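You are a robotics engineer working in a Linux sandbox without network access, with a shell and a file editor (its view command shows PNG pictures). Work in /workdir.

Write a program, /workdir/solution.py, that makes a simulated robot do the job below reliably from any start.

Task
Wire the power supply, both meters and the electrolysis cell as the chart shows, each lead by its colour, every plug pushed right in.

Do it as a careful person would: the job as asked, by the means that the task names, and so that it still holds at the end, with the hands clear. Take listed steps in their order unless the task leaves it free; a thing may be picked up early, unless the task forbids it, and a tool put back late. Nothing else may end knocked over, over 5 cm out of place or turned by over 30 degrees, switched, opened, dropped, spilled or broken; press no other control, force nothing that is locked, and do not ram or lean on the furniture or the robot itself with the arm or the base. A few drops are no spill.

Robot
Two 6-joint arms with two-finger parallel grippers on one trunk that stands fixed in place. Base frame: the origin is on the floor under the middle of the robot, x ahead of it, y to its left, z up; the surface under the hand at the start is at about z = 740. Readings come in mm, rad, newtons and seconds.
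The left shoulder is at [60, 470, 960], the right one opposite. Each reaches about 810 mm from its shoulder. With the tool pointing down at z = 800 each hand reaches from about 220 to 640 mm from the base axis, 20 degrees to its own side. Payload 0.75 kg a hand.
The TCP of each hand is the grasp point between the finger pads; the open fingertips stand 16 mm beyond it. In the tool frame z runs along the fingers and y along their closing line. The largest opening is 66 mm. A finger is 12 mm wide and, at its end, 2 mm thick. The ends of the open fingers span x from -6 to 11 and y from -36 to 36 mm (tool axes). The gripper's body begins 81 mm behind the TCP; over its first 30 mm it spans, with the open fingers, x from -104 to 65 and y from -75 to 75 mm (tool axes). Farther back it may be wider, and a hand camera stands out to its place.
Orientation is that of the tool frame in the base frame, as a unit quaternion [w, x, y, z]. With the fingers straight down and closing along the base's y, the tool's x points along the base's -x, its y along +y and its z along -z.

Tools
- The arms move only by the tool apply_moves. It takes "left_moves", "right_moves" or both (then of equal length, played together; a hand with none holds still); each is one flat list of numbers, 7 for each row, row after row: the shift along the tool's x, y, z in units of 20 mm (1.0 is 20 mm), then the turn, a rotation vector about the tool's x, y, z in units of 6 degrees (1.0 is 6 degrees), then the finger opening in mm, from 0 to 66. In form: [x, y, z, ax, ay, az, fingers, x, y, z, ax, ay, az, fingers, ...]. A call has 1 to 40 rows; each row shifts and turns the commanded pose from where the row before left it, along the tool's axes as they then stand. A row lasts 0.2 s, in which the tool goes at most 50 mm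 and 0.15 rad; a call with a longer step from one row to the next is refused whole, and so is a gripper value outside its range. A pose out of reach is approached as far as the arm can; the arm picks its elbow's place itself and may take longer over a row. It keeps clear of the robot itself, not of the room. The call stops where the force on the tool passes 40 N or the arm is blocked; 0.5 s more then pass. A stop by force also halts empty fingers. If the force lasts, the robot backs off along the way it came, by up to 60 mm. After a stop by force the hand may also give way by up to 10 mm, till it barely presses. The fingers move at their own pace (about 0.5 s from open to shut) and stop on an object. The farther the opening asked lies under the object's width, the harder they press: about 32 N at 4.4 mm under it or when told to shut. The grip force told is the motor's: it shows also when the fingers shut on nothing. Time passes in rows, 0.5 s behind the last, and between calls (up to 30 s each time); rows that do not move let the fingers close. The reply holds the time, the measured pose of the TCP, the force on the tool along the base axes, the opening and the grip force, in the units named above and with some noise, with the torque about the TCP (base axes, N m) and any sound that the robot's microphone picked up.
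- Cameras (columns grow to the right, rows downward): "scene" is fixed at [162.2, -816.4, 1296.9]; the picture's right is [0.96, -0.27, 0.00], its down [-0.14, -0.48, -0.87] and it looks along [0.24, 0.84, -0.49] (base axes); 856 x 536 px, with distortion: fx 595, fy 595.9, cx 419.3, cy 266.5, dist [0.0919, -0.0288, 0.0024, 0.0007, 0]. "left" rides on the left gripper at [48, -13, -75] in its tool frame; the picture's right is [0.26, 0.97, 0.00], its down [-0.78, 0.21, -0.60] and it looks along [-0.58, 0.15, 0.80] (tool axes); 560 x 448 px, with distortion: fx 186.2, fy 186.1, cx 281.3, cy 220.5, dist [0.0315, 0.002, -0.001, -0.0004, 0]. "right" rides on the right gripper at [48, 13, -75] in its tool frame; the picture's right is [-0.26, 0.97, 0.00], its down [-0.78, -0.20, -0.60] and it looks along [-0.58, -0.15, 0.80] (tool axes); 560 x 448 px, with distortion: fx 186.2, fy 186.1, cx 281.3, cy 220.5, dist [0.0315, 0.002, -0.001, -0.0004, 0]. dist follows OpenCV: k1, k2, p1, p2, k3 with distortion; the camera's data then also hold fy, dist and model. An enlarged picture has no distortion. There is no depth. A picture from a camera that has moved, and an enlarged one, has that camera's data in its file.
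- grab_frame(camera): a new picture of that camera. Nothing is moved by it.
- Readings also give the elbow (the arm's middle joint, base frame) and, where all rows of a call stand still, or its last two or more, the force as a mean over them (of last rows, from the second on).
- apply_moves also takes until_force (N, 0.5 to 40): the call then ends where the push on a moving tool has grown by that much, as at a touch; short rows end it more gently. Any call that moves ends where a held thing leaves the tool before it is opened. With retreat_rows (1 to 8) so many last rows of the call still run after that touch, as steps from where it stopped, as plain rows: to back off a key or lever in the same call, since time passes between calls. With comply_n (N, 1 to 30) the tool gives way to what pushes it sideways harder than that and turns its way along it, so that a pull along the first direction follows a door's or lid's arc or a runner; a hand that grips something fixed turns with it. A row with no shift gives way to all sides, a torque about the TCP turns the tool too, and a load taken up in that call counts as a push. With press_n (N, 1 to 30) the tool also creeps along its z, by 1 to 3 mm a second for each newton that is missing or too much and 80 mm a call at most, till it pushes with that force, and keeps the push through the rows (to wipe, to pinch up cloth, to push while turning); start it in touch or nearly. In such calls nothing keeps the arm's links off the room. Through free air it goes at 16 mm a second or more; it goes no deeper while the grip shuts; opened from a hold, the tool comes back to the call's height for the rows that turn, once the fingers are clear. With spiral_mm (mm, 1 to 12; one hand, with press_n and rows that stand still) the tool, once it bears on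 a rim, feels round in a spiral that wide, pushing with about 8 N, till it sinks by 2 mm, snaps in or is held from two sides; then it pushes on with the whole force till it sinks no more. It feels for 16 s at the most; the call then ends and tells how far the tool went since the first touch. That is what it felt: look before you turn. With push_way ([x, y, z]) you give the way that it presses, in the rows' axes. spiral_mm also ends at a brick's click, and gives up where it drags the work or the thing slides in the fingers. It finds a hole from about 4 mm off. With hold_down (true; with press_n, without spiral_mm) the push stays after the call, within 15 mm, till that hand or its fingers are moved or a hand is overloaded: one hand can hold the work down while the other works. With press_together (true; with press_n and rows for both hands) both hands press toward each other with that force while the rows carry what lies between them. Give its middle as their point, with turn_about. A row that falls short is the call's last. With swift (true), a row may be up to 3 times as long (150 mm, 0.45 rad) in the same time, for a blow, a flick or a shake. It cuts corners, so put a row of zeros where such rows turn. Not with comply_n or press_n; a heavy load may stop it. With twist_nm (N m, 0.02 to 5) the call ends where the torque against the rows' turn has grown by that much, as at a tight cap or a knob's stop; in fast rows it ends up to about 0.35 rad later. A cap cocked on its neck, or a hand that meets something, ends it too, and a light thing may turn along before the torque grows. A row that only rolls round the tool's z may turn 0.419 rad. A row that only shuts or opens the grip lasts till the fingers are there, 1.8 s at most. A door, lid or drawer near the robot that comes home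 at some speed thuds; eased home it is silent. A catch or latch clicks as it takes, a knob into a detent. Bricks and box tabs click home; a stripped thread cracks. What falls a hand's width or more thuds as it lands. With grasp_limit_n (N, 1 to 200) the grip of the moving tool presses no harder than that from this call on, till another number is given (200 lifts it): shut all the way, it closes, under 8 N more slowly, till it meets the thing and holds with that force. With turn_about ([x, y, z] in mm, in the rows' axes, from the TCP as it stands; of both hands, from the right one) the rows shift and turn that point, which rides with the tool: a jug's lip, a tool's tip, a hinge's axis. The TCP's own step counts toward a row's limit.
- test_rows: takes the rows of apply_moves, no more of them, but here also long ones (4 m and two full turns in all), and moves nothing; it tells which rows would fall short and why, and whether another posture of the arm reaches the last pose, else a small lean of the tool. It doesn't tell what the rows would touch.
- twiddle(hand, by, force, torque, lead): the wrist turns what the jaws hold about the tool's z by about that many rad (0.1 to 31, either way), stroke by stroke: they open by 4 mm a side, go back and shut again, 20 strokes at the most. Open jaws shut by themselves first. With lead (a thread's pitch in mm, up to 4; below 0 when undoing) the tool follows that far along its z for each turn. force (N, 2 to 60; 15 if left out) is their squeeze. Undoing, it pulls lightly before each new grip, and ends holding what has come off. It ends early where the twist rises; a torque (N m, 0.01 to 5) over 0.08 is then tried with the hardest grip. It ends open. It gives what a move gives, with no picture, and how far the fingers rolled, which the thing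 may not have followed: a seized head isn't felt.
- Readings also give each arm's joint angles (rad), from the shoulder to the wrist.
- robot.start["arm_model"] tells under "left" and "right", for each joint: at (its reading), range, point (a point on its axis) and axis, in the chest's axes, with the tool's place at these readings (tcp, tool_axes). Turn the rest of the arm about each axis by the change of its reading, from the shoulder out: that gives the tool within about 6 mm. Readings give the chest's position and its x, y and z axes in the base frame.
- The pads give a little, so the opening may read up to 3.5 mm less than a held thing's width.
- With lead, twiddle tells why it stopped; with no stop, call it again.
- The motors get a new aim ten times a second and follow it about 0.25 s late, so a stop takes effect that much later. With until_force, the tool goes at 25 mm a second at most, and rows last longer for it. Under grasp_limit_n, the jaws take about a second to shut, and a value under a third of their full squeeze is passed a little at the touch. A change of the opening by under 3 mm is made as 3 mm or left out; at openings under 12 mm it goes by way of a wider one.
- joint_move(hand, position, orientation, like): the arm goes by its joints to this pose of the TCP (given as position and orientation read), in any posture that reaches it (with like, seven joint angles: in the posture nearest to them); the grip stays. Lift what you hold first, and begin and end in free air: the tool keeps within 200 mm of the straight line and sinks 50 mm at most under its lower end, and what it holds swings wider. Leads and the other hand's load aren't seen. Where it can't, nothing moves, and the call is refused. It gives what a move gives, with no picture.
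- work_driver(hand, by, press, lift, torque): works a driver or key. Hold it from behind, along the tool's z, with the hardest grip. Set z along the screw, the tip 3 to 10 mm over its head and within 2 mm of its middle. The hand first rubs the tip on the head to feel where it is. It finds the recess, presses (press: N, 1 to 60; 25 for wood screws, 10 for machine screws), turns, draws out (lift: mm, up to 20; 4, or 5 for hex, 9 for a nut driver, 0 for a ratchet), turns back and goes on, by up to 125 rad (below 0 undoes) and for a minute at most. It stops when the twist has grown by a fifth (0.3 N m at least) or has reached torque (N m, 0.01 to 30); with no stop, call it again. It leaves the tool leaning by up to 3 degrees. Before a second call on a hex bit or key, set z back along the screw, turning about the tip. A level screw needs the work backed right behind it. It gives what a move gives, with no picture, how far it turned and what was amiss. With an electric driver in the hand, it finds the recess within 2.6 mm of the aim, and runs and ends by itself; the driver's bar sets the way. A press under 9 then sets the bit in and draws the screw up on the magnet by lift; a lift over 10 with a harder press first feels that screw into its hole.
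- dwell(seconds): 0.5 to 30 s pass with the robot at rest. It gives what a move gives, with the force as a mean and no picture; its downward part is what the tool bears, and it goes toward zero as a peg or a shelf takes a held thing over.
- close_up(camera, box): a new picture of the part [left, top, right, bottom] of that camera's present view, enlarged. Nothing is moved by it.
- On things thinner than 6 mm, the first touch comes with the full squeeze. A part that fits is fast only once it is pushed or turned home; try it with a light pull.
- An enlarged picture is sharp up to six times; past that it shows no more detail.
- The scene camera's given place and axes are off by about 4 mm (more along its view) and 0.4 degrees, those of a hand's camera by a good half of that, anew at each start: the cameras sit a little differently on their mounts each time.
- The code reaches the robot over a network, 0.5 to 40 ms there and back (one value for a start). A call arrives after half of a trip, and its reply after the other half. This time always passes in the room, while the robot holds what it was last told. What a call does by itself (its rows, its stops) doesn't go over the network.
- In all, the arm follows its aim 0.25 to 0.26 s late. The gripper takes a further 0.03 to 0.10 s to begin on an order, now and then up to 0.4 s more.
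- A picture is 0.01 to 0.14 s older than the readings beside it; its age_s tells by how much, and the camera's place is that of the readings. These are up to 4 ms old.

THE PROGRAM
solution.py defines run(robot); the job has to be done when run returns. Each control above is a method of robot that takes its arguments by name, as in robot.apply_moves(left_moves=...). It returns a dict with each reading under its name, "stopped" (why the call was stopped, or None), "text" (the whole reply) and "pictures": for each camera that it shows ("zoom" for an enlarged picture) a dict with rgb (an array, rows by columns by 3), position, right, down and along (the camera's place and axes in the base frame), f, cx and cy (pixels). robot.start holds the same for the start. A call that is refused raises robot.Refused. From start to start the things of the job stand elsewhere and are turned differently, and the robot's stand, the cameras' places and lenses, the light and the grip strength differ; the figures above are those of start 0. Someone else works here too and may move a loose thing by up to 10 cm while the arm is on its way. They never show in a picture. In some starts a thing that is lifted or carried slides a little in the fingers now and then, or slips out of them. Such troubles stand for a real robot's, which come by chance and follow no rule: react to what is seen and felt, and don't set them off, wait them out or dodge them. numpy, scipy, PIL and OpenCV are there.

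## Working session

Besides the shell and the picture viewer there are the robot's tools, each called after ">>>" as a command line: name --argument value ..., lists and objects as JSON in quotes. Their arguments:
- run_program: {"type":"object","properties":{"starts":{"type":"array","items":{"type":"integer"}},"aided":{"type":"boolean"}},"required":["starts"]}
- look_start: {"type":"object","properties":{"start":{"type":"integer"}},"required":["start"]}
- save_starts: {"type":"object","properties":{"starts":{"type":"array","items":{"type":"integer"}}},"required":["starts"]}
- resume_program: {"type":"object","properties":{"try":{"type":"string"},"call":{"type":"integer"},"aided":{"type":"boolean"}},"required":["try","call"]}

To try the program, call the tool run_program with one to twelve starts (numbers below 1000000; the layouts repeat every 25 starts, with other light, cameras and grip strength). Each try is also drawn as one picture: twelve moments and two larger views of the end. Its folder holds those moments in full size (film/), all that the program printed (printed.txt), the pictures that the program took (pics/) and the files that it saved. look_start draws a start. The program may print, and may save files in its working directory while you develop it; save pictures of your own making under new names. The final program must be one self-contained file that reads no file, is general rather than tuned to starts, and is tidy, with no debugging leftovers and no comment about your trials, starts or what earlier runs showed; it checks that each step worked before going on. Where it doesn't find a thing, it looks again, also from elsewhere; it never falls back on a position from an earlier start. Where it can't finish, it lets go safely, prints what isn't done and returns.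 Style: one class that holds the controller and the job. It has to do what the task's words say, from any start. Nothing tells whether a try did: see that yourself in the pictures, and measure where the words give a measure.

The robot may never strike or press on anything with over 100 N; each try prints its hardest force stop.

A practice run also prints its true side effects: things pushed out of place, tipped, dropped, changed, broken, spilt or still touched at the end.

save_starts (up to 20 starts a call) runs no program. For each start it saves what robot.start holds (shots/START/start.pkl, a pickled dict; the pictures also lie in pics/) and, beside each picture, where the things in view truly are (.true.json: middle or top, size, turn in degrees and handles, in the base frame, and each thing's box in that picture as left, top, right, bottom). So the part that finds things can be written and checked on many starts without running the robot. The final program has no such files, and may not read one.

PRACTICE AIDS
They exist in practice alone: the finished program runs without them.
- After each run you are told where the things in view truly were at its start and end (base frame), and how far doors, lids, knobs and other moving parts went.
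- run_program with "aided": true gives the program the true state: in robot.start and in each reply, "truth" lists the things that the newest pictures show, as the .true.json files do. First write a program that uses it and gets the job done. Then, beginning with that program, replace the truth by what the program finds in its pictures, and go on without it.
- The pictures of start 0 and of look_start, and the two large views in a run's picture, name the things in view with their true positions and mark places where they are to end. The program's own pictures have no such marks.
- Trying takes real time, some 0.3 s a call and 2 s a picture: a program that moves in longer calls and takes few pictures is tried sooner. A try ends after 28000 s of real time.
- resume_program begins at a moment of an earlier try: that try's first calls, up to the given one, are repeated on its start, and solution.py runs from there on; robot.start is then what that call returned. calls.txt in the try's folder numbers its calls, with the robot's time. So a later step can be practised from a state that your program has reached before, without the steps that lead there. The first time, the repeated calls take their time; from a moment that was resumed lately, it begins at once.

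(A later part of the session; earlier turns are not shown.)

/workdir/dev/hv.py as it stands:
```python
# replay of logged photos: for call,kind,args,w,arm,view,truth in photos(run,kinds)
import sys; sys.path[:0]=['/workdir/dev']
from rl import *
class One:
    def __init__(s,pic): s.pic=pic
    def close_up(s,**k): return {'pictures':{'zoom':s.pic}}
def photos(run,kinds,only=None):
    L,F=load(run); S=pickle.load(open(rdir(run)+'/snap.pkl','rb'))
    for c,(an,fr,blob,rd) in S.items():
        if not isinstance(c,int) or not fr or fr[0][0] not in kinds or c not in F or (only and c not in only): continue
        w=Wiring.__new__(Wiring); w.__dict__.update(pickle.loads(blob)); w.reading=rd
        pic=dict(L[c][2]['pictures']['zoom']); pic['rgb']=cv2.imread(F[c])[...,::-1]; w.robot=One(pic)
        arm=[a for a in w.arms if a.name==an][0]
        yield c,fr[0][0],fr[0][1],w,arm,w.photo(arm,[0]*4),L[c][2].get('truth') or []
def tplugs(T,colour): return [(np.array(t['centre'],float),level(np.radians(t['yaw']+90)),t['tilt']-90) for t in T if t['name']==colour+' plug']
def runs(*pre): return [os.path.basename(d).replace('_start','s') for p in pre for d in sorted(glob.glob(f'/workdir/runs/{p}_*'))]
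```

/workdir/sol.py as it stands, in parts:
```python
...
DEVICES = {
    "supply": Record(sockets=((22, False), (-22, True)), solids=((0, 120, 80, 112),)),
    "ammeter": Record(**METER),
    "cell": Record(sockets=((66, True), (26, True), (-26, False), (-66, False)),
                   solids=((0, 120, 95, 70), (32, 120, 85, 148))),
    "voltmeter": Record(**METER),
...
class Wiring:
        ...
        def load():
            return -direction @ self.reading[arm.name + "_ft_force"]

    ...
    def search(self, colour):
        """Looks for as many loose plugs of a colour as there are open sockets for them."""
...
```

```bash
cd /workdir && cat dev/wrap.py && cat dev/mk.sh dev/lg.sh dev/p.sh dev/ed.py
```

```text
# ======== dev logging ========
import pickle as _pk, time as _tm, sys as _sys, traceback as _tb
np.set_printoptions(precision=1, suppress=True, linewidth=220)
_MAXT=12; _LOG=[]; _OUT=[None]; _TRUTH={}; _W=[None]
def _P(*a):
    if _OUT[0] is None: _OUT[0]=open('log.txt','w')
    print(*a,file=_OUT[0],flush=True)
class _Rec:
    def __init__(s,r): s._r=r; s.start=r.start; s.Refused=getattr(r,'Refused',Exception); s.n=0; _LOG.append(('start',{},_strip(r.start)))
    def __getattr__(s,name):
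        def f(**k):
            o=getattr(s._r,name)(**k); s.n+=1; _LOG.append((name,k,_strip(o))); _TRUTH['now']=o.get('truth') or []
            for t in _TRUTH['now']:
                if 'plug' not in t['name']: _TRUTH[t['name']]=t
            if o.get('stopped'): _P('   STOPPED',s.n,o['stopped'][:75])
            if name=='apply_moves':
                x=[l for l in o['text'].split('\n') if not l.startswith(('left_','right_','chest','clock','left joints','right joints','stops so far','stopped in','truth')) and l.strip()]
                if x: _P('   TEXT',s.n,x)
            return o
        return f
def _strip(o): return {k:({c:{a:b for a,b in p.items() if a!='rgb'} for c,p in v.items()} if k=='pictures' else v) for k,v in o.items()}
def _pl(p): return f"{p[0]} h{np.degrees(heading_of(p[1])):.1f} p{np.degrees(np.arcsin(p[1][2])):.1f}"
def _tp(colour,near):
    T=[t for t in _TRUTH.get('now',[]) if t['name']==colour+' plug']
    if not T: return ''
    t=min(T,key=lambda t:np.linalg.norm(np.array(t['centre'])-near)); return f"true {t['centre']} h{(t['yaw']+270)%360-180:.0f} p{t['tilt']-90}"
def _held(w,arm):
    p,R=w.pose(arm); return p+R@arm.held[0],R@arm.held[1]
def _tip(w,arm,so):
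    m,a=_held(w,arm); s,i=w.socket(so); return axes_along(i)@(m+TIP*a-s)
def _wrap(name,after=None,before=None):
    f=getattr(Wiring,name)
    def g(w,*a,**k):
        b=before(w,*a,**k) if before else None
        try: r=f(w,*a,**k)
        except Trouble as e:
            if name in('wire_next','inspect'): 
                _P(f'[{w.robot.n}] TROUBLE',e); _TRUTH['n']=_TRUTH.get('n',0)+1
                if _TRUTH['n']>=_MAXT: raise RuntimeError('too many troubles')
            raise
        t=after(w,r,b,*a,**k) if after else None
        if t: _P(f"[{w.robot.n} {w.reading['clock']:.0f}s] {name}",t)
        return r
    setattr(Wiring,name,g)
def _dev(w): return ' '.join(f"{n[:3]} {w.state[s][0]:.1f},{w.state[s][1]:.1f},{np.degrees(w.state[s][2]):.1f}" for n,s in w.slots.items())
def _tdev(n):
    t=_TRUTH.get({'supply':'power supply','cell':'electrolysis cell'}.get(n,n))
    if not t: return ''
    h=np.radians(t['yaw']+90); return f"true {np.array(t['centre'][:2])-60*level(h)[:2]} {t['yaw']+90:.0f}"
def _err(w,arm): return f"t{w.state[arm.slot][:3]} w{np.degrees(forward(arm,arm.joints)[2][3:]@w.state[arm.slot][3:9])} s{100*w.state[arm.slot][9]:.1f}"
_wrap('survey_from',lambda w,r,b,arm,*a:f"{arm.name} {_dev(w)} {_err(w,arm)}")
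_wrap('search',lambda w,r,b,c:f"{c} calls {w.robot.n-b} "+' | '.join(_pl(p)+' '+_tp(c,p[0]) for p in w.loose[c]),lambda w,c:w.robot.n)
_wrap('sight_loose',lambda w,r,b,arm,c,p,*a:f"{c} {_pl(r[0])} {_tp(c,r[0][0])} {'OVERLAIN' if r[1] else ''}")
_wrap('plan_relay',lambda w,r,b,p,so:f"{so} {r[0].name} {tuple(r[1])} from {_pl(p)} to {_pl(r[2])}")
_wrap('take',lambda w,r,b,arm,c,p,tilt,*a:f"{arm.name} {c} {tuple(tilt)} width {w.width(arm)} grip {w.reading[arm.name+'_finger_force']}")
_wrap('set_grip',lambda w,r,b,arm,o,**k:f"{k} pad {w.pose(arm)[0]+w.pose(arm)[1]@PAD} F {w.reading[arm.name+'_ft_force']} w {w.width(arm)} {w.reading[arm.name+'_finger_force']}" if o==0 else None)
_wrap('sight_held',lambda w,r,b,arm,c:f"{_pl(_held(w,arm))} {_tp(c,_held(w,arm)[0])} change {arm.held[0]-b[0]} {np.degrees(np.cross(b[1],arm.held[1]))} pad {arm.pad}",lambda w,arm,c:arm.held)
_wrap('absorb',lambda w,r,b,arm,d:_TRUTH.update(seen=[(s[0][:3],s[1],round(float(x.share),2)) for s,x in d.items()]))
_wrap('sight_sockets',lambda w,r,b,arm,so,*a,**k:f"{_TRUTH['seen'] if r else 'NONE '+str(so)} moved {w.state[w.slots[so[0][0]]]*[1,1,57.3]-b[0]} hand {w.state[arm.slot][:3]-b[1]} now {w.state[w.slots[so[0][0]]]*[1,1,57.3]} {_tdev(so[0][0])}",lambda w,arm,so,*a,**k:(w.state[w.slots[so[0][0]]]*[1,1,57.3],w.state[arm.slot][:3].copy()))
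_wrap('enter',lambda w,r,b,arm,c,so,ro:f"{c} {so} roll {ro} tip {_tip(w,arm,so)}",lambda w,arm,c,so,ro:_TRUTH.update(so=so,c=c))
_wrap('retake',lambda w,r,b,arm,so,d:_TRUTH.update(so=so,c=COLOURS[so]) or f"{arm.name} {so}")
_wrap('push',lambda w,r,b,arm,so,f0,f1:f"{'light' if f1<20 else ''}{so} calls {w.robot.n-b} snapped {w.snapped}",lambda w,*a:w.robot.n)
_wrap('locate',lambda w,r,b,n,y:f"{n} {_dev(w)}")
_wrap('inspect')
_wrap('sight_plugged',lambda w,r,b,arm,c,so:f"{c} {so} depth {r and round(r,1)} {_tp(c,w.socket(so)[0])}")
def _play(w,r,b,arm,*a,**k):
    if arm.held is not None and 'so' in _TRUTH and np.linalg.norm(_tip(w,arm,_TRUTH['so']))<30:
        return f"tip {_tip(w,arm,_TRUTH['so'])} h{np.degrees(heading_of(_held(w,arm)[1])):.1f} F {w.reading[arm.name+'_ft_force']} w {w.width(arm)} {_tp(_TRUTH['c'],_held(w,arm)[0])} {_tdev(_TRUTH['so'][0])}"
_SNAP={}
def _snap(w,arm,box):
    import copy; fr=[(f.f_code.co_name,{k:v for k,v in f.f_locals.items() if k in('colour','socket','sockets','reach','share','plug','x','y','depth')}) for f,_ in _tb.walk_stack(_sys._getframe(2)) if f.f_code.co_name in('sight_sockets','sight_held','sight_loose','overview','sight_plugged','survey_from')][:1]
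    _SNAP[w.robot.n+1]=(arm.name,fr,_pk.dumps({k:v for k,v in w.__dict__.items() if k not in('robot','reading')}),_strip(w.reading))
_wrap('photo',None,_snap)
_wrap('play',_play)
def _snap2(w,*a):
    _SNAP[('w',w.robot.n)]=(None,a,_pk.dumps({k:v for k,v in w.__dict__.items() if k not in('robot','reading')}),_strip(w.reading))
_wrap('wire_next',None,_snap2)
_RESUME=None; _EXP=None
def run(robot):
    r=_Rec(robot); t=_tm.time()
    try:
        if _RESUME:
            import glob as _g
            sn=_pk.load(open(_g.glob(f'/workdir/runs/{_RESUME[0]}*')[0]+'/snap.pkl','rb'))[_RESUME[1]]
            w=Wiring.__new__(Wiring); w.__dict__.update(_pk.loads(sn[2])); w.robot=r; w.reading=sn[3]; r.n=_RESUME[1] if isinstance(_RESUME[1],int) else _RESUME[1][1]
            Wiring.survey=lambda w:None
        else: w=Wiring(r)
        (_EXP or Wiring.run)(w); _P('END',len(w.home),'calls',r.n,'real',round(_tm.time()-t))
    except Exception: _P(_tb.format_exc()[-1500:]); print('CRASH')
    finally: _pk.dump(_LOG,open('log.pkl','wb')); _pk.dump(_SNAP,open('snap.pkl','wb'))
cd /workdir; cat sol.py dev/wrap.py $1 > solution.py; python3 -m py_compile solution.py
# short log of runs: dev/lg.sh RUN [pattern]
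for d in /workdir/runs/$1*; do echo "== $(basename $d)"; grep -E "${2:-TROUBLE|STOPPED|Error|END|locate|relay|retake|NONE|False|None}" $d/log.txt | cut -c1-${3:-150}; done
p () 
{ 
    awk -v a=$2 -v b=$3 '{ if (match($0,/^\[[0-9]+/)) n=substr($0,2,RLENGTH-1)+0; if(n>=a&&n<=b) print }' runs/$1/log.txt | cut -c1-${4:-175}
}
s=None
def load(f):
    global s,name; name=f; s=open(f).read()
def save(): open(name,'w').write(s)
def rep(a,b,n=1):
    global s
    assert s.count(a)>=1,a
    s=s.replace(a,b) if n==0 else s.replace(a,b,n)
def between(a,b,new):
    global s
    i=s.index(a); j=s.index(b,i); s=s[:i]+new+s[j:]
```

```bash
cd /workdir && cat dev/t39.py dev/t40.py && ls dev runs 2>/dev/null | head -150 | tr '\n' ' ' && ls
```

```text
# near disc benchmark over runs: result vs truth-derived expectation (consistency with later sightings not needed): cache views
from hv import *
C=[]
for run in runs('024','025'):
    n=0
    for c,k,a,w,arm,view,T in photos(run,['sight_sockets']):
        if len(a['sockets'])!=1: continue
        n+=1
        sunny=run in('024s7','025s7','024s16','025s16','025s109','025s123','024s129','025s129')
        if n>(60 if sunny else 14): continue
        so=a['sockets'][0]; v=Record(**vars(view)); v.rgb=v.rgb.astype(np.float16); v.log=None; v.mount=None
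        C.append(dict(run=run,c=c,view=v,mouth=w.socket(so)[0],side=w.face(so[0])[1][1],reach=a['reach']))
pickle.dump(C,open('discs.pkl','wb')); print(len(C))
from hv import *
from multiprocessing import Pool
cv2.setNumThreads(1)
C=pickle.load(open('/workdir/dev/discs.pkl','rb'))
def prep(x):
    v=Record(**vars(x['view'])); v.rgb=v.rgb.astype(np.float32); v.log=np.log(v.rgb+10); return v
def job(i):
    x=C[i]; v=prep(x); D=[d for d in find_discs(v,x['mouth'],x['side'],(x['reach'],)*2,(DISC,),0.2) if np.linalg.norm(d.place-d.centre)<x['reach']+6]
    if not D: return None
    d=max(D,key=lambda d:d.share); return d.share,d.centre,d.place
def show(I,R):
    ims=[]
    for i in I:
        x=C[i]; v=prep(x); im=np.ascontiguousarray((255*(v.rgb[...,::-1]/255)**.7).astype(np.uint8)); r=R[i]
        if r:
            an=np.arange(24)*np.pi/12
            for u in project(v,r[2]+DISC*(np.outer(np.cos(an),x['side'])+np.outer(np.sin(an),UP))): cv2.circle(im,tuple(u.astype(int)),2,(255,0,255),-1)
        px=project(v,x['mouth']); W=int(22*v.focus[0]/np.linalg.norm(x['mouth']-v.position)); im=cv2.resize(cv2.getRectSubPix(im,(2*W,2*W),tuple(map(float,px))),(190,190))
        cv2.putText(im,f"{i} {x['run'][2:]}:{x['c']} {r[0] if r else 0:.2f}",(2,14),0,.45,(0,255,255),1); ims.append(im)
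    while len(ims)%8: ims.append(ims[0]*0)
    cv2.imwrite('/workdir/v/m.png',np.vstack([np.hstack(ims[i:i+8]) for i in range(0,len(ims),8)]))
if __name__=='__main__':
    R=Pool(2).map(job,range(len(C))); S=np.array([r[0] if r else 0 for r in R])
    print(len(R),'none',(S==0).sum(),'<.3',(S<.3).sum(),'median',np.median(S))
    if sys.argv[1]=='base': pickle.dump(R,open('discs0.pkl','wb'))
    else:
        B=pickle.load(open('discs0.pkl','rb')); D=np.array([r[2]-b[2] for r,b in zip(R,B) if r and b and b[0]>.45]); np.set_printoptions(precision=2); print('vs base',np.median(D,0),np.percentile(np.abs(D),90,axis=0),np.abs(D).max(0))
    show(np.argsort(S)[:32],R)
dev: ba.py ba2.py ba3.py cases.pkl discs.pkl discs0.pkl e1.py e2.py e3.py e4.py e5.py e6.py e7.py e8.py e9.py ed.py geo.py hv.py kin.py lg.sh lib0.py mk.sh mont.py near.pkl obs0.pkl obs2.pkl obs7.pkl ov.py p.sh rl.py rl2.py sol0.pkl sol2.pkl sol7.pkl sol_018.py sol_019.py sol_021.py sol_024.py sol_025.py t1.py t10.py t11.py t12.py t13.py t14.py t15.py t16.py t17.py t18.py t19.py t2.py t20.py t21.py t22.py t23.py t24.py t25.py t26.py t27.py t28.py t29.py t3.py t30.py t31.py t32.py t33.py t34.py t35.py t36.py t37.py t38.py t39.py t4.py t40.py t41.py t5.py t6.py t7.py t8.py t9.py truth.py vis0.py wrap.py  runs: 003_start0 004_start0 004_start2 004_start7 005_start0 006_start0 007_start0 008_start0 009_start0 010_start0 011_start0 012_start0 013_start0 014_start0 015_start0 016_start0 017_start0 018_start0 018_start14 019_start11 019_start17 019_start19 019_start21 020_start10 020_start11 020_start17 020_start19 020_start20 020_start23 021_start10 021_start11 021_start19 021_start23 021_start3 021_start7 024_start10 024_start109 024_start118 024_start123 024_start129 024_start16 024_start3 024_start7 025_start10 025_start109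 025_start123 025_start129 025_start16 025_start23 025_start3 025_start7 NOTES.md
__pycache__
dev
pics
runs
shots
sol.py
solution.py
start0
v
```

```bash
cd /workdir/dev && cat hv.py && time python3 t40.py new && cat t37.py t38.py
```

```text
# replay of logged photos: for call,kind,args,w,arm,view,truth in photos(run,kinds)
import sys; sys.path[:0]=['/workdir/dev']
from rl import *
class One:
    def __init__(s,pic): s.pic=pic
    def close_up(s,**k): return {'pictures':{'zoom':s.pic}}
def photos(run,kinds,only=None):
    L,F=load(run); S=pickle.load(open(rdir(run)+'/snap.pkl','rb'))
    for c,(an,fr,blob,rd) in S.items():
        if not isinstance(c,int) or not fr or fr[0][0] not in kinds or c not in F or (only and c not in only): continue
        w=Wiring.__new__(Wiring); w.__dict__.update(pickle.loads(blob)); w.reading=rd
        pic=dict(L[c][2]['pictures']['zoom']); pic['rgb']=cv2.imread(F[c])[...,::-1]; w.robot=One(pic)
        arm=[a for a in w.arms if a.name==an][0]
        yield c,fr[0][0],fr[0][1],w,arm,w.photo(arm,[0]*4),L[c][2].get('truth') or []
def tplugs(T,colour): return [(np.array(t['centre'],float),level(np.radians(t['yaw']+90)),t['tilt']-90) for t in T if t['name']==colour+' plug']
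def runs(*pre): return [os.path.basename(d).replace('_start','s') for p in pre for d in sorted(glob.glob(f'/workdir/runs/{p}_*'))]
576 none 8 <.3 21 median 0.5277777777777778
vs base [-0.01  0.    0.  ] [0.16 0.04 0.08] [0.78 5.06 5.51]
# near sightings: raw vs filtered tip error (est - true), saved to near.pkl
from hv import *
from multiprocessing import Pool
cv2.setNumThreads(1)
NM={'supply':'power supply','cell':'electrolysis cell'}
def job(run):
    out=[]
    for c,k,a,w,arm,view,T in photos(run,['sight_sockets']):
        if len(a['sockets'])!=1 or arm.held is None or a['reach']>6 or a['reach']==6: continue
        so=a['sockets'][0]; col=COLOURS[so]; dv=[t for t in T if t['name']==NM.get(so[0],so[0])]; tp=tplugs(T,col)
        if not dv or not tp: continue
        h=np.radians(dv[0]['yaw']+90); ax=axes_along(level(h)); ts=np.r_[dv[0]['centre'][:2],775.]-60*ax[0]+DEVICES[so[0]].sockets[so[1]][0]*ax[1]
        t=min(tp,key=lambda t:np.linalg.norm(t[0]-ts)); tt=t[0]+27*t[1]+27*np.sin(np.radians(t[2]))*UP; true=ax@(tt-ts)
        if np.linalg.norm(true)>30: continue
        D=find_discs(view,w.socket(so)[0],w.face(so[0])[1][1],(a['reach'],)*2,(DISC,),0.2); D=[d for d in D if np.linalg.norm(d.place-d.centre)<a['reach']+6]
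        if not D: continue
        d=max(D,key=lambda d:d.share); p,R=w.pose(arm); tip=p+R@(arm.held[0]+TIP*arm.held[1]); A=w.face(so[0])[1]
        raw=A@(tip-d.place); pre=w.tip(arm,so); w.absorb(arm,{so:d}); post=w.tip(arm,so)
        out.append((c,arm.name[0],so,d.share,raw-true,pre-true,post-true,100*w.state[arm.slot][9],t[2],np.linalg.norm(d.place-view.position),arm.held[0].copy(),a['reach']))
    return run,out
if __name__=='__main__':
    O=Pool(2).map(job,runs(*sys.argv[1].split(','))); pickle.dump(O,open('near.pkl','wb'))
    for run,out in O:
        for n in 'lr':
            B=[o for o in out if o[1]==n and abs(o[8])<5]
            if B: print(run,n,len(B),'raw',np.median([o[4] for o in B],0),np.std([o[4] for o in B],0),'post',np.median([o[6] for o in B],0),np.std([o[6] for o in B],0),'scale %.1f..%.1f'%(B[0][7],B[-1][7]))
    for run,out in O:
        for o in out:
            if abs(o[6][0])>4.5 or np.abs(o[6][1:]).max()>2.2: print(run,*o[:3],'sh %.2f'%o[3],'raw',o[4],'pre',o[5],'post',o[6],'p',o[8])
# per light push: est tip, true tip
import sys,re,glob,numpy as np
sys.path.insert(0,'/workdir'); from sol import DEVICES
np.set_printoptions(precision=1,suppress=True)
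R=[]
for f in sorted(sum([glob.glob(f'/workdir/runs/{r}_*/log.txt') for r in sys.argv[1].split(',')],[])):
    L=open(f).read().split('\n'); k=0
    for i,l in enumerate(L):
        m=re.search(r'\] take (\w)',l)
        if m: arm=m[1]; k=0
        m=re.search(r"\[(\d+) .*push light\('(\w+)', (\d)\) calls (\d+)",l)
        if not m: continue
        k+=1; a=re.search(r'tip \[(.*?)\] h(\S+) F.*?true \[(.*?)\] h(\S+) p(\S+) true \[(.*?)\] (\S+)',L[i-2] if 'true' in L[i-2] else L[i-1])
        if not a: continue
        est=np.array(a[1].split(),float); c=np.array(a[3].split(', '),float); h,p,dh=np.radians([float(a[4]),float(a[5]),float(a[7])]); o=np.array(a[6].split(),float)
        d=c+27*np.array([np.cos(h),np.sin(h),np.sin(p)])-np.r_[o,775]; t=np.array([d[0]*np.cos(dh)+d[1]*np.sin(dh),-d[0]*np.sin(dh)+d[1]*np.cos(dh)-DEVICES[m[2]].sockets[int(m[3])][0],d[2]])
        e=re.search(r'enter .*tip \[(.*?)\]',L[i+2]); R.append((k,t[0],est[0],bool(e)))
        if len(sys.argv)>2 or t[0]<7 or not e: print(f.split('/')[-2],m[1],arm,m[2][:4],m[3],'aim',k,'est',est,'true',t,'ACCEPT' if e else 'reject')
R=np.array(R); print('aim counts',np.bincount(R[:,0].astype(int))); I=R[R[:,1]>3]; print('in:',len(I),'true depth',np.percentile(I[:,1],[0,10,50,90,100]),'est',np.percentile(I[:,2],[0,10,50,90,100]))
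real	0m17.254s
user	0m20.104s
sys	0m7.380s
```

View /workdir/v/m.png

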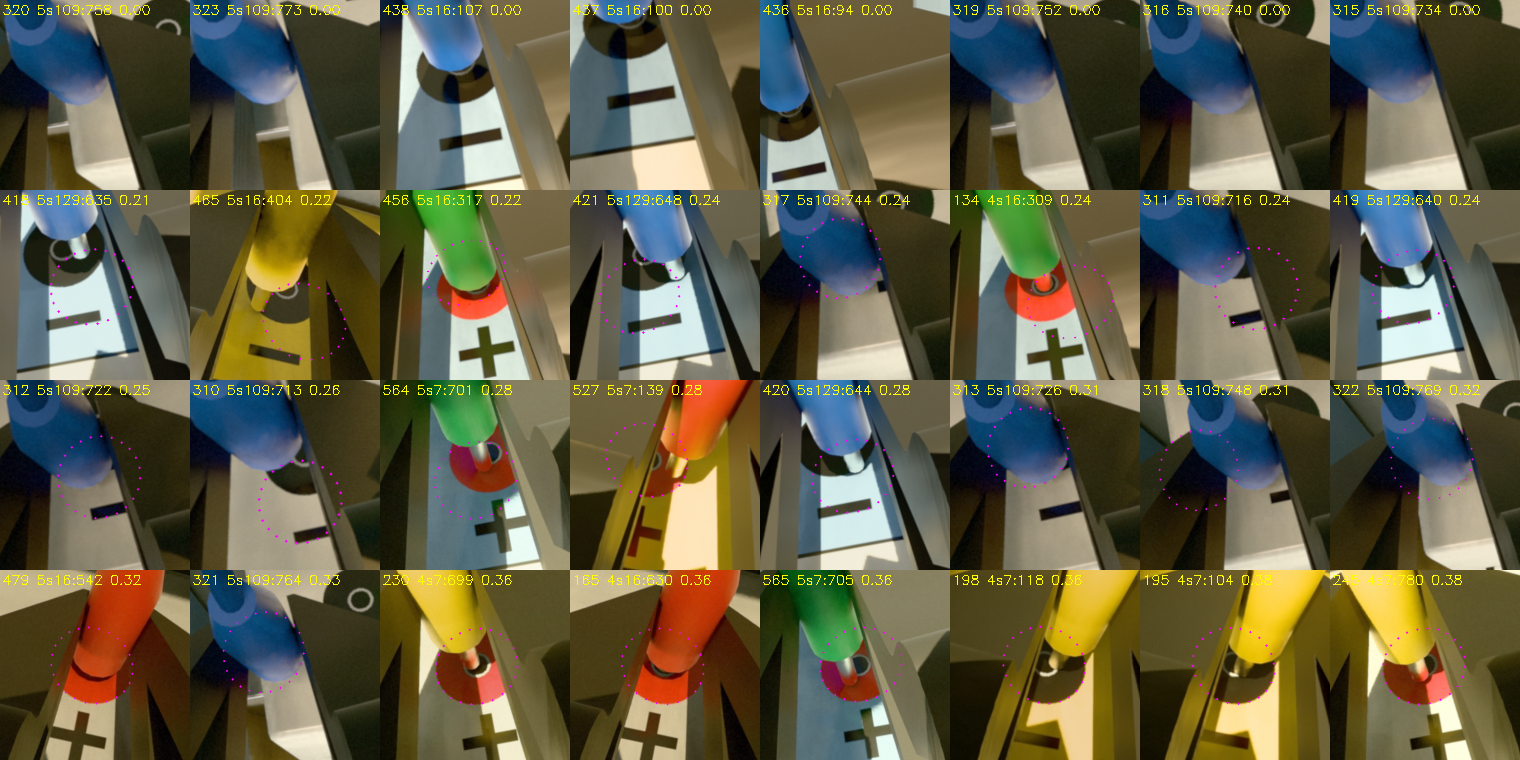

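```bash
cd /workdir && grep -h "sight_loose" runs/02[0-5]*/log.txt | grep -o "true .* p[-0-9]*" | grep -o "p[-0-9]*$" | sed 's/p//' | sort -n | uniq -c | tr '\n' ' '; echo; grep -h "sight_plugged" runs/025*/log.txt | grep -o "depth [0-9.None]*" | cut -d' ' -f2 | sort -n | awk '{a[int($1*2)/2]++} END{for(k in a) print k, a[k]}' | sort -n | tr '\n' ';'; echo; grep -E "push \(.*False|retake" runs/025*/log.txt | cut -c1-120; cat dev/t41.py; grep -h "sight_plugged" runs/025_start3/log.txt | head -4
```

```text
      2 -25       1 -23       2 -20       1 -17       1 -16       2 -15       1 -14       1 -13       2 -11       1 -5       1 -4       9 -3       8 -2       8 -1     373 0       4 2       1 3       1 5       1 6       2 11       1 13       1 15 
0 4;8 1;9 1;11 1;12.5 1;13 1;13.5 2;14 4;14.5 8;15 19;15.5 54;16 47;16.5 25;17 5;17.5 2;19.5 1;
runs/025_start10/log.txt:[326 466s] push ('cell', 3) calls 9 snapped False
runs/025_start10/log.txt:[341 484s] retake right ('cell', 3)
runs/025_start10/log.txt:[350 497s] push ('cell', 3) calls 9 snapped False
runs/025_start10/log.txt:[365 515s] retake right ('cell', 3)
runs/025_start10/log.txt:[374 528s] push ('cell', 3) calls 9 snapped False
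runs/025_start10/log.txt:[389 546s] retake right ('cell', 3)
runs/025_start10/log.txt:[398 560s] push ('cell', 3) calls 9 snapped False
runs/025_start10/log.txt:[413 577s] retake right ('cell', 3)
runs/025_start109/log.txt:[105 145s] push ('supply', 0) calls 11 snapped False
runs/025_start109/log.txt:[120 164s] retake left ('supply', 0)
runs/025_start123/log.txt:[163 211s] push ('voltmeter', 0) calls 9 snapped False
runs/025_start123/log.txt:[178 230s] retake right ('voltmeter', 0)
runs/025_start129/log.txt:[661 870s] push ('voltmeter', 1) calls 13 snapped False
runs/025_start16/log.txt:[128 166s] push ('voltmeter', 1) calls 9 snapped False
runs/025_start16/log.txt:[143 185s] retake right ('voltmeter', 1)
runs/025_start23/log.txt:[93 127s] push ('ammeter', 0) calls 9 snapped False
runs/025_start7/log.txt:[714 1003s] push ('voltmeter', 0) calls 9 snapped False
# overlays of loose sightings: t41.py run:call,call ...
from hv import *
ims=[]
for A in sys.argv[1:]:
  run,cs=A.split(':')
  for c,k,a,w,arm,view,T in photos(run,['overview','sight_loose'],[int(c) for c in cs.split(',')]):
    colour=a['colour']
    if k=='overview': low,high=np.clip([[a['x']-130,a['y']-170],[a['x']+130,a['y']+170]],*WORKSPACE); least=.38; likely=level(0)
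    else: p=a['plug']; low,high,least,likely=p[0]-50,p[0]+50,.45,p[1]
    hid=w.hidden(view); F=find_plugs(view,colour,low,high,hid,least,likely)
    im=np.ascontiguousarray((255*(view.rgb[...,::-1]/255)**.7).astype(np.uint8)); im[hid]=im[hid]*[1,.7,.7]
    for q,p in F:
        for u in plug_pixels(view,p,outline(view,p,40)[0]): cv2.circle(im,tuple(u.astype(int)),1,(255,0,255),-1)
        u=plug_pixels(view,p,np.array([TIP,0,0.])).astype(int); cv2.putText(im,'%.2f'%q,tuple(u),0,.7,(255,255,0),2)
    print(c,[(round(float(q),2),p[0],round(np.degrees(heading_of(p[1]))),round(np.degrees(np.arcsin(p[1][2])))) for q,p in F[:3]],[(t[0],t[2]) for t in tplugs(T,colour)])
    cv2.putText(im,f'{run}:{c}',(2,20),0,.7,(0,255,255),2); ims.append(cv2.resize(im,(400,320)))
while len(ims)%4: ims.append(ims[0]*0)
cv2.imwrite('/workdir/v/m.png',np.vstack([np.hstack(ims[i:i+4]) for i in range(0,len(ims),4)]))
[99 135s] sight_plugged green ('cell', 1) depth 15.9 true [475.0, -27.0, 775.0] h0 p-1
[163 221s] sight_plugged blue ('voltmeter', 1) depth 15.8 true [473.0, -270.0, 775.0] h2 p0
[219 289s] sight_plugged blue ('cell', 3) depth 15.4 true [474.0, -119.0, 775.0] h1 p0
[279 366s] sight_plugged yellow ('ammeter', 1) depth 15.7 true [474.0, 101.0, 775.0] h-1 p0
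```

```bash
cd /workdir && . dev/p.sh; p 025_start10 300 430 170 | grep -v "sight_sockets" | awk 'NR<=26 || /push|plugged|retake/ || NR>62' | cut -c1-165 | head -70
```

```text
[300 439s] play tip [-9.4 -0.3  0.2] h-0.6 F [-4.2, -5.1, 1.2] w 10.6 true [502.0, -170.0, 775.0] h0 p-1 true [ 536. -103.] 0
[301 440s] play tip [-6.4 -0.3  1.1] h-0.5 F [-5.0, -5.1, 2.0] w 10.6 true [505.0, -170.0, 776.0] h0 p-1 true [ 536. -103.] 0
[302 441s] play tip [-4.5  0.3  0.8] h-0.5 F [-5.2, -4.3, 1.2] w 10.6 true [507.0, -170.0, 776.0] h0 p-1 true [ 536. -103.] 0
[304 442s] play tip [-2.4 -0.4  1. ] h-0.4 F [-5.5, -4.0, 0.7] w 10.6 true [508.0, -170.0, 776.0] h0 p-1 true [ 536. -103.] 0
[305 442s] play tip [-1.2 -0.2  0.8] h-0.4 F [-5.5, -5.5, 1.6] w 10.6 true [510.0, -170.0, 776.0] h0 p-1 true [ 536. -103.] 0
[306 443s] play tip [ 0.6 -0.1  0.7] h-0.3 F [-4.7, -5.0, 1.7] w 10.6 true [512.0, -170.0, 775.0] h0 p-1 true [ 536. -103.] 0
[307 444s] play tip [1.4 0.2 0.6] h-0.4 F [-6.9, -5.0, 1.2] w 10.6 true [512.0, -170.0, 775.0] h0 p-1 true [ 536. -103.] 0
[308 444s] play tip [2.3 0.3 0.5] h-0.4 F [-7.3, -6.2, 2.3] w 10.6 true [513.0, -169.0, 775.0] h0 p-1 true [ 536. -103.] 0
[309 445s] play tip [2.7 0.5 0.5] h-0.6 F [-10.5, -6.6, 4.2] w 10.6 true [514.0, -169.0, 775.0] h0 p-1 true [ 536. -103.] 0
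[310 446s] play tip [4.1 0.4 0.4] h-0.6 F [-11.6, -7.5, 4.2] w 10.6 true [515.0, -169.0, 775.0] h0 p-1 true [ 536. -103.] 0
[311 447s] play tip [7.2 0.3 0.5] h-0.3 F [-9.4, -5.3, 2.1] w 10.6 true [518.0, -170.0, 775.0] h0 p-1 true [ 536. -103.] 0
[313 448s] play tip [9.4 0.3 0.6] h-1.1 F [-7.5, -2.1, 6.2] w 10.6 true [520.0, -169.0, 775.0] h-1 p0 true [ 536. -103.] 0
[314 450s] play tip [10.   0.7 -0.2] h-0.4 F [-11.1, -2.8, 7.2] w 10.6 true [521.0, -169.0, 775.0] h0 p0 true [ 536. -103.] 0
[315 452s] play tip [10.3  0.6 -0.4] h0.1 F [-13.8, -5.2, 6.6] w 10.6 true [521.0, -170.0, 775.0] h0 p1 true [ 536. -103.] 0
[316 452s] play tip [10.2  0.7 -0.4] h-0.1 F [-4.9, -2.9, 3.2] w 10.6 true [521.0, -170.0, 775.0] h0 p1 true [ 536. -103.] 0
[316 452s] push light('cell', 3) calls 4 snapped False
[317 452s] enter blue ('cell', 3) roll 0 tip [10.4  0.5 -0.3]
[318 454s] play tip [10.5  0.3 -0.4] h-0.7 F [-15.5, -5.6, 7.0] w 10.6 true [521.0, -169.0, 775.0] h0 p1 true [ 536. -103.] 0
[319 456s] play tip [12.1  0.3 -0.3] h-0.2 F [-11.5, -2.3, 7.0] w 10.6 true [522.0, -170.0, 774.0] h0 p1 true [ 536. -103.] 0
[320 457s] play tip [12.2  0.2 -0.3] h0.1 F [-17.4, -4.4, 5.0] w 10.6 true [522.0, -170.0, 775.0] h0 p1 true [ 536. -103.] 0
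[321 459s] play tip [12.4  0.1 -0.3] h-0.1 F [-18.0, -4.7, 6.6] w 10.6 true [523.0, -170.0, 774.0] h0 p1 true [ 536. -103.] 0
[322 460s] play tip [12.5  0.1 -0.4] h0.1 F [-21.6, -7.3, 9.6] w 10.6 true [523.0, -170.0, 774.0] h0 p1 true [ 536. -103.] 0
[323 462s] play tip [12.5 -0.  -0.3] h-0.1 F [-19.9, -5.3, 8.0] w 10.6 true [523.0, -170.0, 774.0] h0 p1 true [ 536. -103.] 0
[324 464s] play tip [13.  -0.1 -0.3] h0.2 F [-24.3, -5.1, 8.3] w 10.6 true [523.0, -170.0, 775.0] h1 p1 true [ 536. -103.] 0
[325 465s] play tip [13.  -0.1 -0.3] h0.3 F [-24.7, -7.2, 7.0] w 10.6 true [523.0, -170.0, 775.0] h1 p1 true [ 536. -103.] 0
[326 466s] play tip [12.3  0.5 -0.2] h-0.0 F [-4.9, -2.9, 4.0] w 10.6 true [522.0, -170.0, 775.0] h0 p1 true [ 536. -103.] 0
[326 466s] push ('cell', 3) calls 9 snapped False
[331 472s] sight_plugged blue ('cell', 3) depth 13.7 true [522.0, -170.0, 775.0] h0 p0
[341 484s] retake right ('cell', 3)
[350 497s] push ('cell', 3) calls 9 snapped False
[355 503s] sight_plugged blue ('cell', 3) depth 13.4 true [522.0, -170.0, 775.0] h0 p0
[365 515s] retake right ('cell', 3)
[374 528s] push ('cell', 3) calls 9 snapped False
[379 535s] sight_plugged blue ('cell', 3) depth 13.5 true [522.0, -170.0, 775.0] h1 p-1
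[389 546s] retake right ('cell', 3)
[390 548s] play tip [13.7  0.  -0.3] h-1.9 F [-9.4, -1.8, 2.6] w 10.7 true [522.0, -169.0, 776.0] h0 p-2 true [ 536. -103.] 0
[391 550s] play tip [14.   0.2 -0.5] h-1.5 F [-12.7, -2.8, 3.2] w 10.7 true [522.0, -169.0, 776.0] h0 p-1 true [ 536. -103.] 0
[392 551s] play tip [14.3  0.2 -0.5] h-1.4 F [-11.3, -0.5, 2.4] w 10.7 true [522.0, -169.0, 776.0] h0 p-1 true [ 536. -103.] 0
[393 553s] play tip [14.5  0.2 -0.5] h-1.0 F [-15.3, -1.9, 3.9] w 10.7 true [522.0, -170.0, 776.0] h0 p-1 true [ 536. -103.] 0
[394 554s] play tip [14.9  0.2 -0.4] h-1.2 F [-15.8, -1.7, 3.1] w 10.7 true [523.0, -169.0, 776.0] h0 p-1 true [ 536. -103.] 0
[395 556s] play tip [15.2  0.2 -0.5] h-0.7 F [-17.5, -2.7, 6.7] w 10.7 true [523.0, -170.0, 776.0] h1 p-1 true [ 536. -103.] 0
[396 557s] play tip [15.2  0.2 -0.4] h-1.2 F [-19.3, -2.7, 2.3] w 10.7 true [523.0, -169.0, 776.0] h0 p-1 true [ 536. -103.] 0
[397 559s] play tip [15.4  0.2 -0.6] h-0.4 F [-22.6, -4.6, 5.6] w 10.6 true [523.0, -170.0, 776.0] h1 p-1 true [ 536. -103.] 0
[398 560s] play tip [14.4  0.7 -0.3] h-0.6 F [-3.2, -2.3, -0.9] w 10.6 true [522.0, -170.0, 776.0] h1 p-1 true [ 536. -103.] 0
[398 560s] push ('cell', 3) calls 9 snapped False
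[399 561s] play tip [13.   1.6 -0.3] h-0.5 F [1.0, 1.1, 0.2] w 23.6 true [522.0, -170.0, 775.0] h1 p-1 true [ 536. -103.] 0
[403 566s] sight_plugged blue ('cell', 3) depth 12.6 true [522.0, -170.0, 775.0] h1 p-1
[412 576s] set_grip {'grasp_limit_n': 15} pad [ 518.1 -166.1  774.7] F [-3.7, -2.8, 2.9] w 11.0 14.2
[413 577s] set_grip {'grasp_limit_n': 200} pad [ 518.1 -166.1  774.7] F [-3.9, -3.4, 2.9] w 10.7 29.1
[413 577s] retake right ('cell', 3)
[414 579s] play tip [12.8 -0.2 -0.1] h-0.8 F [-10.9, -4.1, 2.3] w 10.7 true [522.0, -169.0, 775.0] h0 p-1 true [ 536. -103.] 0
[415 580s] play tip [12.8 -0.2 -0.3] h-0.6 F [-12.1, -3.7, 4.8] w 10.7 true [522.0, -169.0, 776.0] h0 p-1 true [ 536. -103.] 0
[416 582s] play tip [13.5 -0.3 -0.3] h-0.4 F [-13.0, -1.4, 4.8] w 10.7 true [523.0, -170.0, 775.0] h1 p-1 true [ 536. -103.] 0
[417 584s] play tip [13.7 -0.4 -0.3] h-0.3 F [-17.4, -4.5, 5.3] w 10.7 true [523.0, -170.0, 775.0] h1 p-1 true [ 536. -103.] 0
   TEXT 418 ['heard: snap']
[418 585s] play tip [15.7 -0.5 -0.3] h-0.0 F [-16.1, -4.4, 2.3] w 10.7 true [525.0, -170.0, 775.0] h1 p-1 true [ 536. -103.] 0
[419 586s] play tip [15.5 -0.1 -0.2] h-0.0 F [-3.2, -3.2, 0.6] w 10.7 true [525.0, -170.0, 776.0] h1 p-1 true [ 536. -103.] 0
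[419 586s] push ('cell', 3) calls 6 snapped True
[420 588s] play tip [15.5  0.   0.1] h-0.2 F [-2.5, -2.9, -0.1] w 23.8 true [525.0, -170.0, 775.0] h1 p0 true [ 536. -103.] 0
[424 592s] sight_plugged blue ('cell', 3) depth 19.8 true [525.0, -170.0, 775.0] h1 p0
```

```bash
cd /workdir && . dev/p.sh; for a in "025_start109 94 105" "025_start123 154 163" "025_start16 119 128"; do p $a 150 | grep "play tip" | cut -c1-140 | tail -5; echo; done; cat > dev/t42.py <<'E'
# sight_plugged: measured vs true depth
import sys,re,glob,pickle,numpy as np
sys.path.insert(0,'/workdir'); from sol import DEVICES
NM={'supply':'power supply','cell':'electrolysis cell'}
R=[]
for d in sorted(sum([glob.glob(f'/workdir/runs/{r}_*') for r in sys.argv[1].split(',')],[])):
    L=pickle.load(open(d+'/log.pkl','rb'))
    for l in open(d+'/log.txt'):
        m=re.search(r"\[(\d+) .*sight_plugged (\w+) \('(\w+)', (\d)\) depth (\S+) true \[(.*?)\] h(\S+)",l)
        if not m: continue
        T=L[int(m[1])][2]['truth']; dv=[t for t in T if t['name']==NM.get(m[3],m[3])]
        if not dv: continue
        h=np.radians(dv[0]['yaw']+90); c=np.array(m[6].split(', '),float)[:2]; t=(c-np.array(dv[0]['centre'][:2]))@[np.cos(h),np.sin(h)]+60+27
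        e=np.nan if m[5]=='None' else float(m[5]); R.append((e,t))
        if not abs(e-t)<1.5 or e<15: print(d[-12:],m[1],m[2],m[3],m[4],'est',e,'true %.1f'%t)
R=np.array(R); print(len(R),np.nanpercentile(R[:,0]-R[:,1],[2,10,50,90,98]))
E
python3 dev/t42.py 025
```

```text
[101 139s] play tip [18.5  6.2 -0.6] h-5.3 F [-12.6, 3.5, 1.1] w 10.4 true [511.0, 293.0, 777.0] h-7 p-4 true [524.7 269.4] -9
[102 141s] play tip [19.   6.5 -0.6] h-4.2 F [-17.5, 4.9, 2.3] w 10.8 true [511.0, 292.0, 777.0] h-6 p-4 true [525.7 269.4] -9
[103 142s] play tip [19.2  6.5 -0.9] h-3.8 F [-21.1, 6.9, 3.7] w 10.8 true [511.0, 292.0, 776.0] h-6 p-4 true [525.7 269.4] -9
[104 144s] play tip [20.3  6.  -1.1] h-3.2 F [-20.8, 4.8, 4.7] w 10.4 true [511.0, 291.0, 776.0] h-5 p-3 true [525.6 267.4] -8
[105 145s] play tip [20.2  5.3 -1.4] h-3.8 F [-3.0, 0.7, 0.7] w 10.4 true [511.0, 291.0, 776.0] h-5 p-3 true [525.6 267.4] -8

[159 206s] play tip [13.5 -0.9 -2.3] h4.2 F [-9.8, 0.9, -3.1] w 10.8 true [470.0, -270.0, 775.0] h3 p0 true [ 486. -293.] 0
[160 207s] play tip [13.6 -1.  -2. ] h4.2 F [-9.8, 1.8, -3.5] w 10.8 true [470.0, -271.0, 775.0] h3 p0 true [ 486. -293.] 0
[161 209s] play tip [14.  -0.9 -1.7] h4.1 F [-12.1, 0.9, -4.9] w 10.8 true [470.0, -270.0, 776.0] h3 p-1 true [ 486. -293.] 0
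[162 210s] play tip [14.2 -0.9 -1.3] h4.1 F [-15.1, 0.3, -3.7] w 10.8 true [470.0, -270.0, 776.0] h3 p-1 true [ 486. -293.] 0
[163 211s] play tip [13.9 -0.7 -1.6] h3.7 F [1.0, 0.4, -3.0] w 10.8 true [470.0, -270.0, 776.0] h3 p-1 true [ 486. -293.] 0

[124 161s] play tip [14.  -0.3 -2.5] h-5.2 F [-16.2, 0.4, -2.8] w 10.8 true [468.0, -376.0, 777.0] h-2 p-4 true [ 486. -353.] 0
[125 162s] play tip [14.3 -0.7 -2. ] h-5.5 F [-19.3, -0.7, -2.6] w 10.8 true [468.0, -376.0, 778.0] h-2 p-4 true [ 486. -353.] 0
[126 164s] play tip [14.6 -0.4 -1.9] h-4.8 F [-17.2, 3.0, -0.6] w 10.8 true [468.0, -376.0, 777.0] h-2 p-4 true [ 486. -353.] 0
[127 165s] play tip [15.  -0.2 -1.6] h-4.9 F [-20.6, 2.0, -1.4] w 10.8 true [468.0, -376.0, 778.0] h-2 p-4 true [ 486. -353.] 0
[128 166s] play tip [14.8  0.  -1.5] h-4.6 F [-5.6, -1.6, -2.9] w 10.8 true [468.0, -376.0, 778.0] h-2 p-4 true [ 486. -353.] 0

/025_start10 331 blue cell 3 est 13.7 true 13.0
/025_start10 355 blue cell 3 est 13.4 true 13.0
/025_start10 379 blue cell 3 est 13.5 true 13.0
/025_start10 403 blue cell 3 est 12.6 true 13.0
/025_start10 424 blue cell 3 est 19.8 true 16.0
/025_start10 520 green cell 1 est 14.7 true 15.0
/025_start10 830 green cell 1 est 14.5 true 14.0
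025_start109 110 black supply 0 est 9.1 true 9.3
025_start109 387 yellow ammeter 1 est 14.8 true 14.0
025_start109 505 red ammeter 0 est 14.8 true 15.0
025_start123 168 green voltmeter 0 est 11.0 true 10.0
025_start123 305 yellow ammeter 1 est nan true 16.0
025_start123 401 red ammeter 0 est 14.9 true 16.0
025_start123 454 red supply 1 est 14.6 true 15.3
025_start123 735 red supply 1 est 14.4 true 15.3
025_start123 782 blue voltmeter 1 est 14.8 true 16.0
025_start123 804 red supply 1 est 14.3 true 15.3
025_start123 873 red supply 1 est 14.4 true 15.3
025_start129 672 blue voltmeter 1 est nan true -5.0
/025_start16 133 blue voltmeter 1 est 8.2 true 9.0
/025_start23 98 red ammeter 0 est nan true -6.0
s/025_start3 455 black supply 0 est 16.3 true 14.7
s/025_start3 679 red supply 1 est 14.6 true 14.2
s/025_start3 763 red supply 1 est 14.3 true 14.2
s/025_start7 269 red supply 1 est 17.5 true 16.0
s/025_start7 518 green cell 1 est 16.5 true 15.0
s/025_start7 719 green voltmeter 0 est nan true -2.0
176 [-1.03552409 -0.7         0.1         0.79924399  1.374     ]
```

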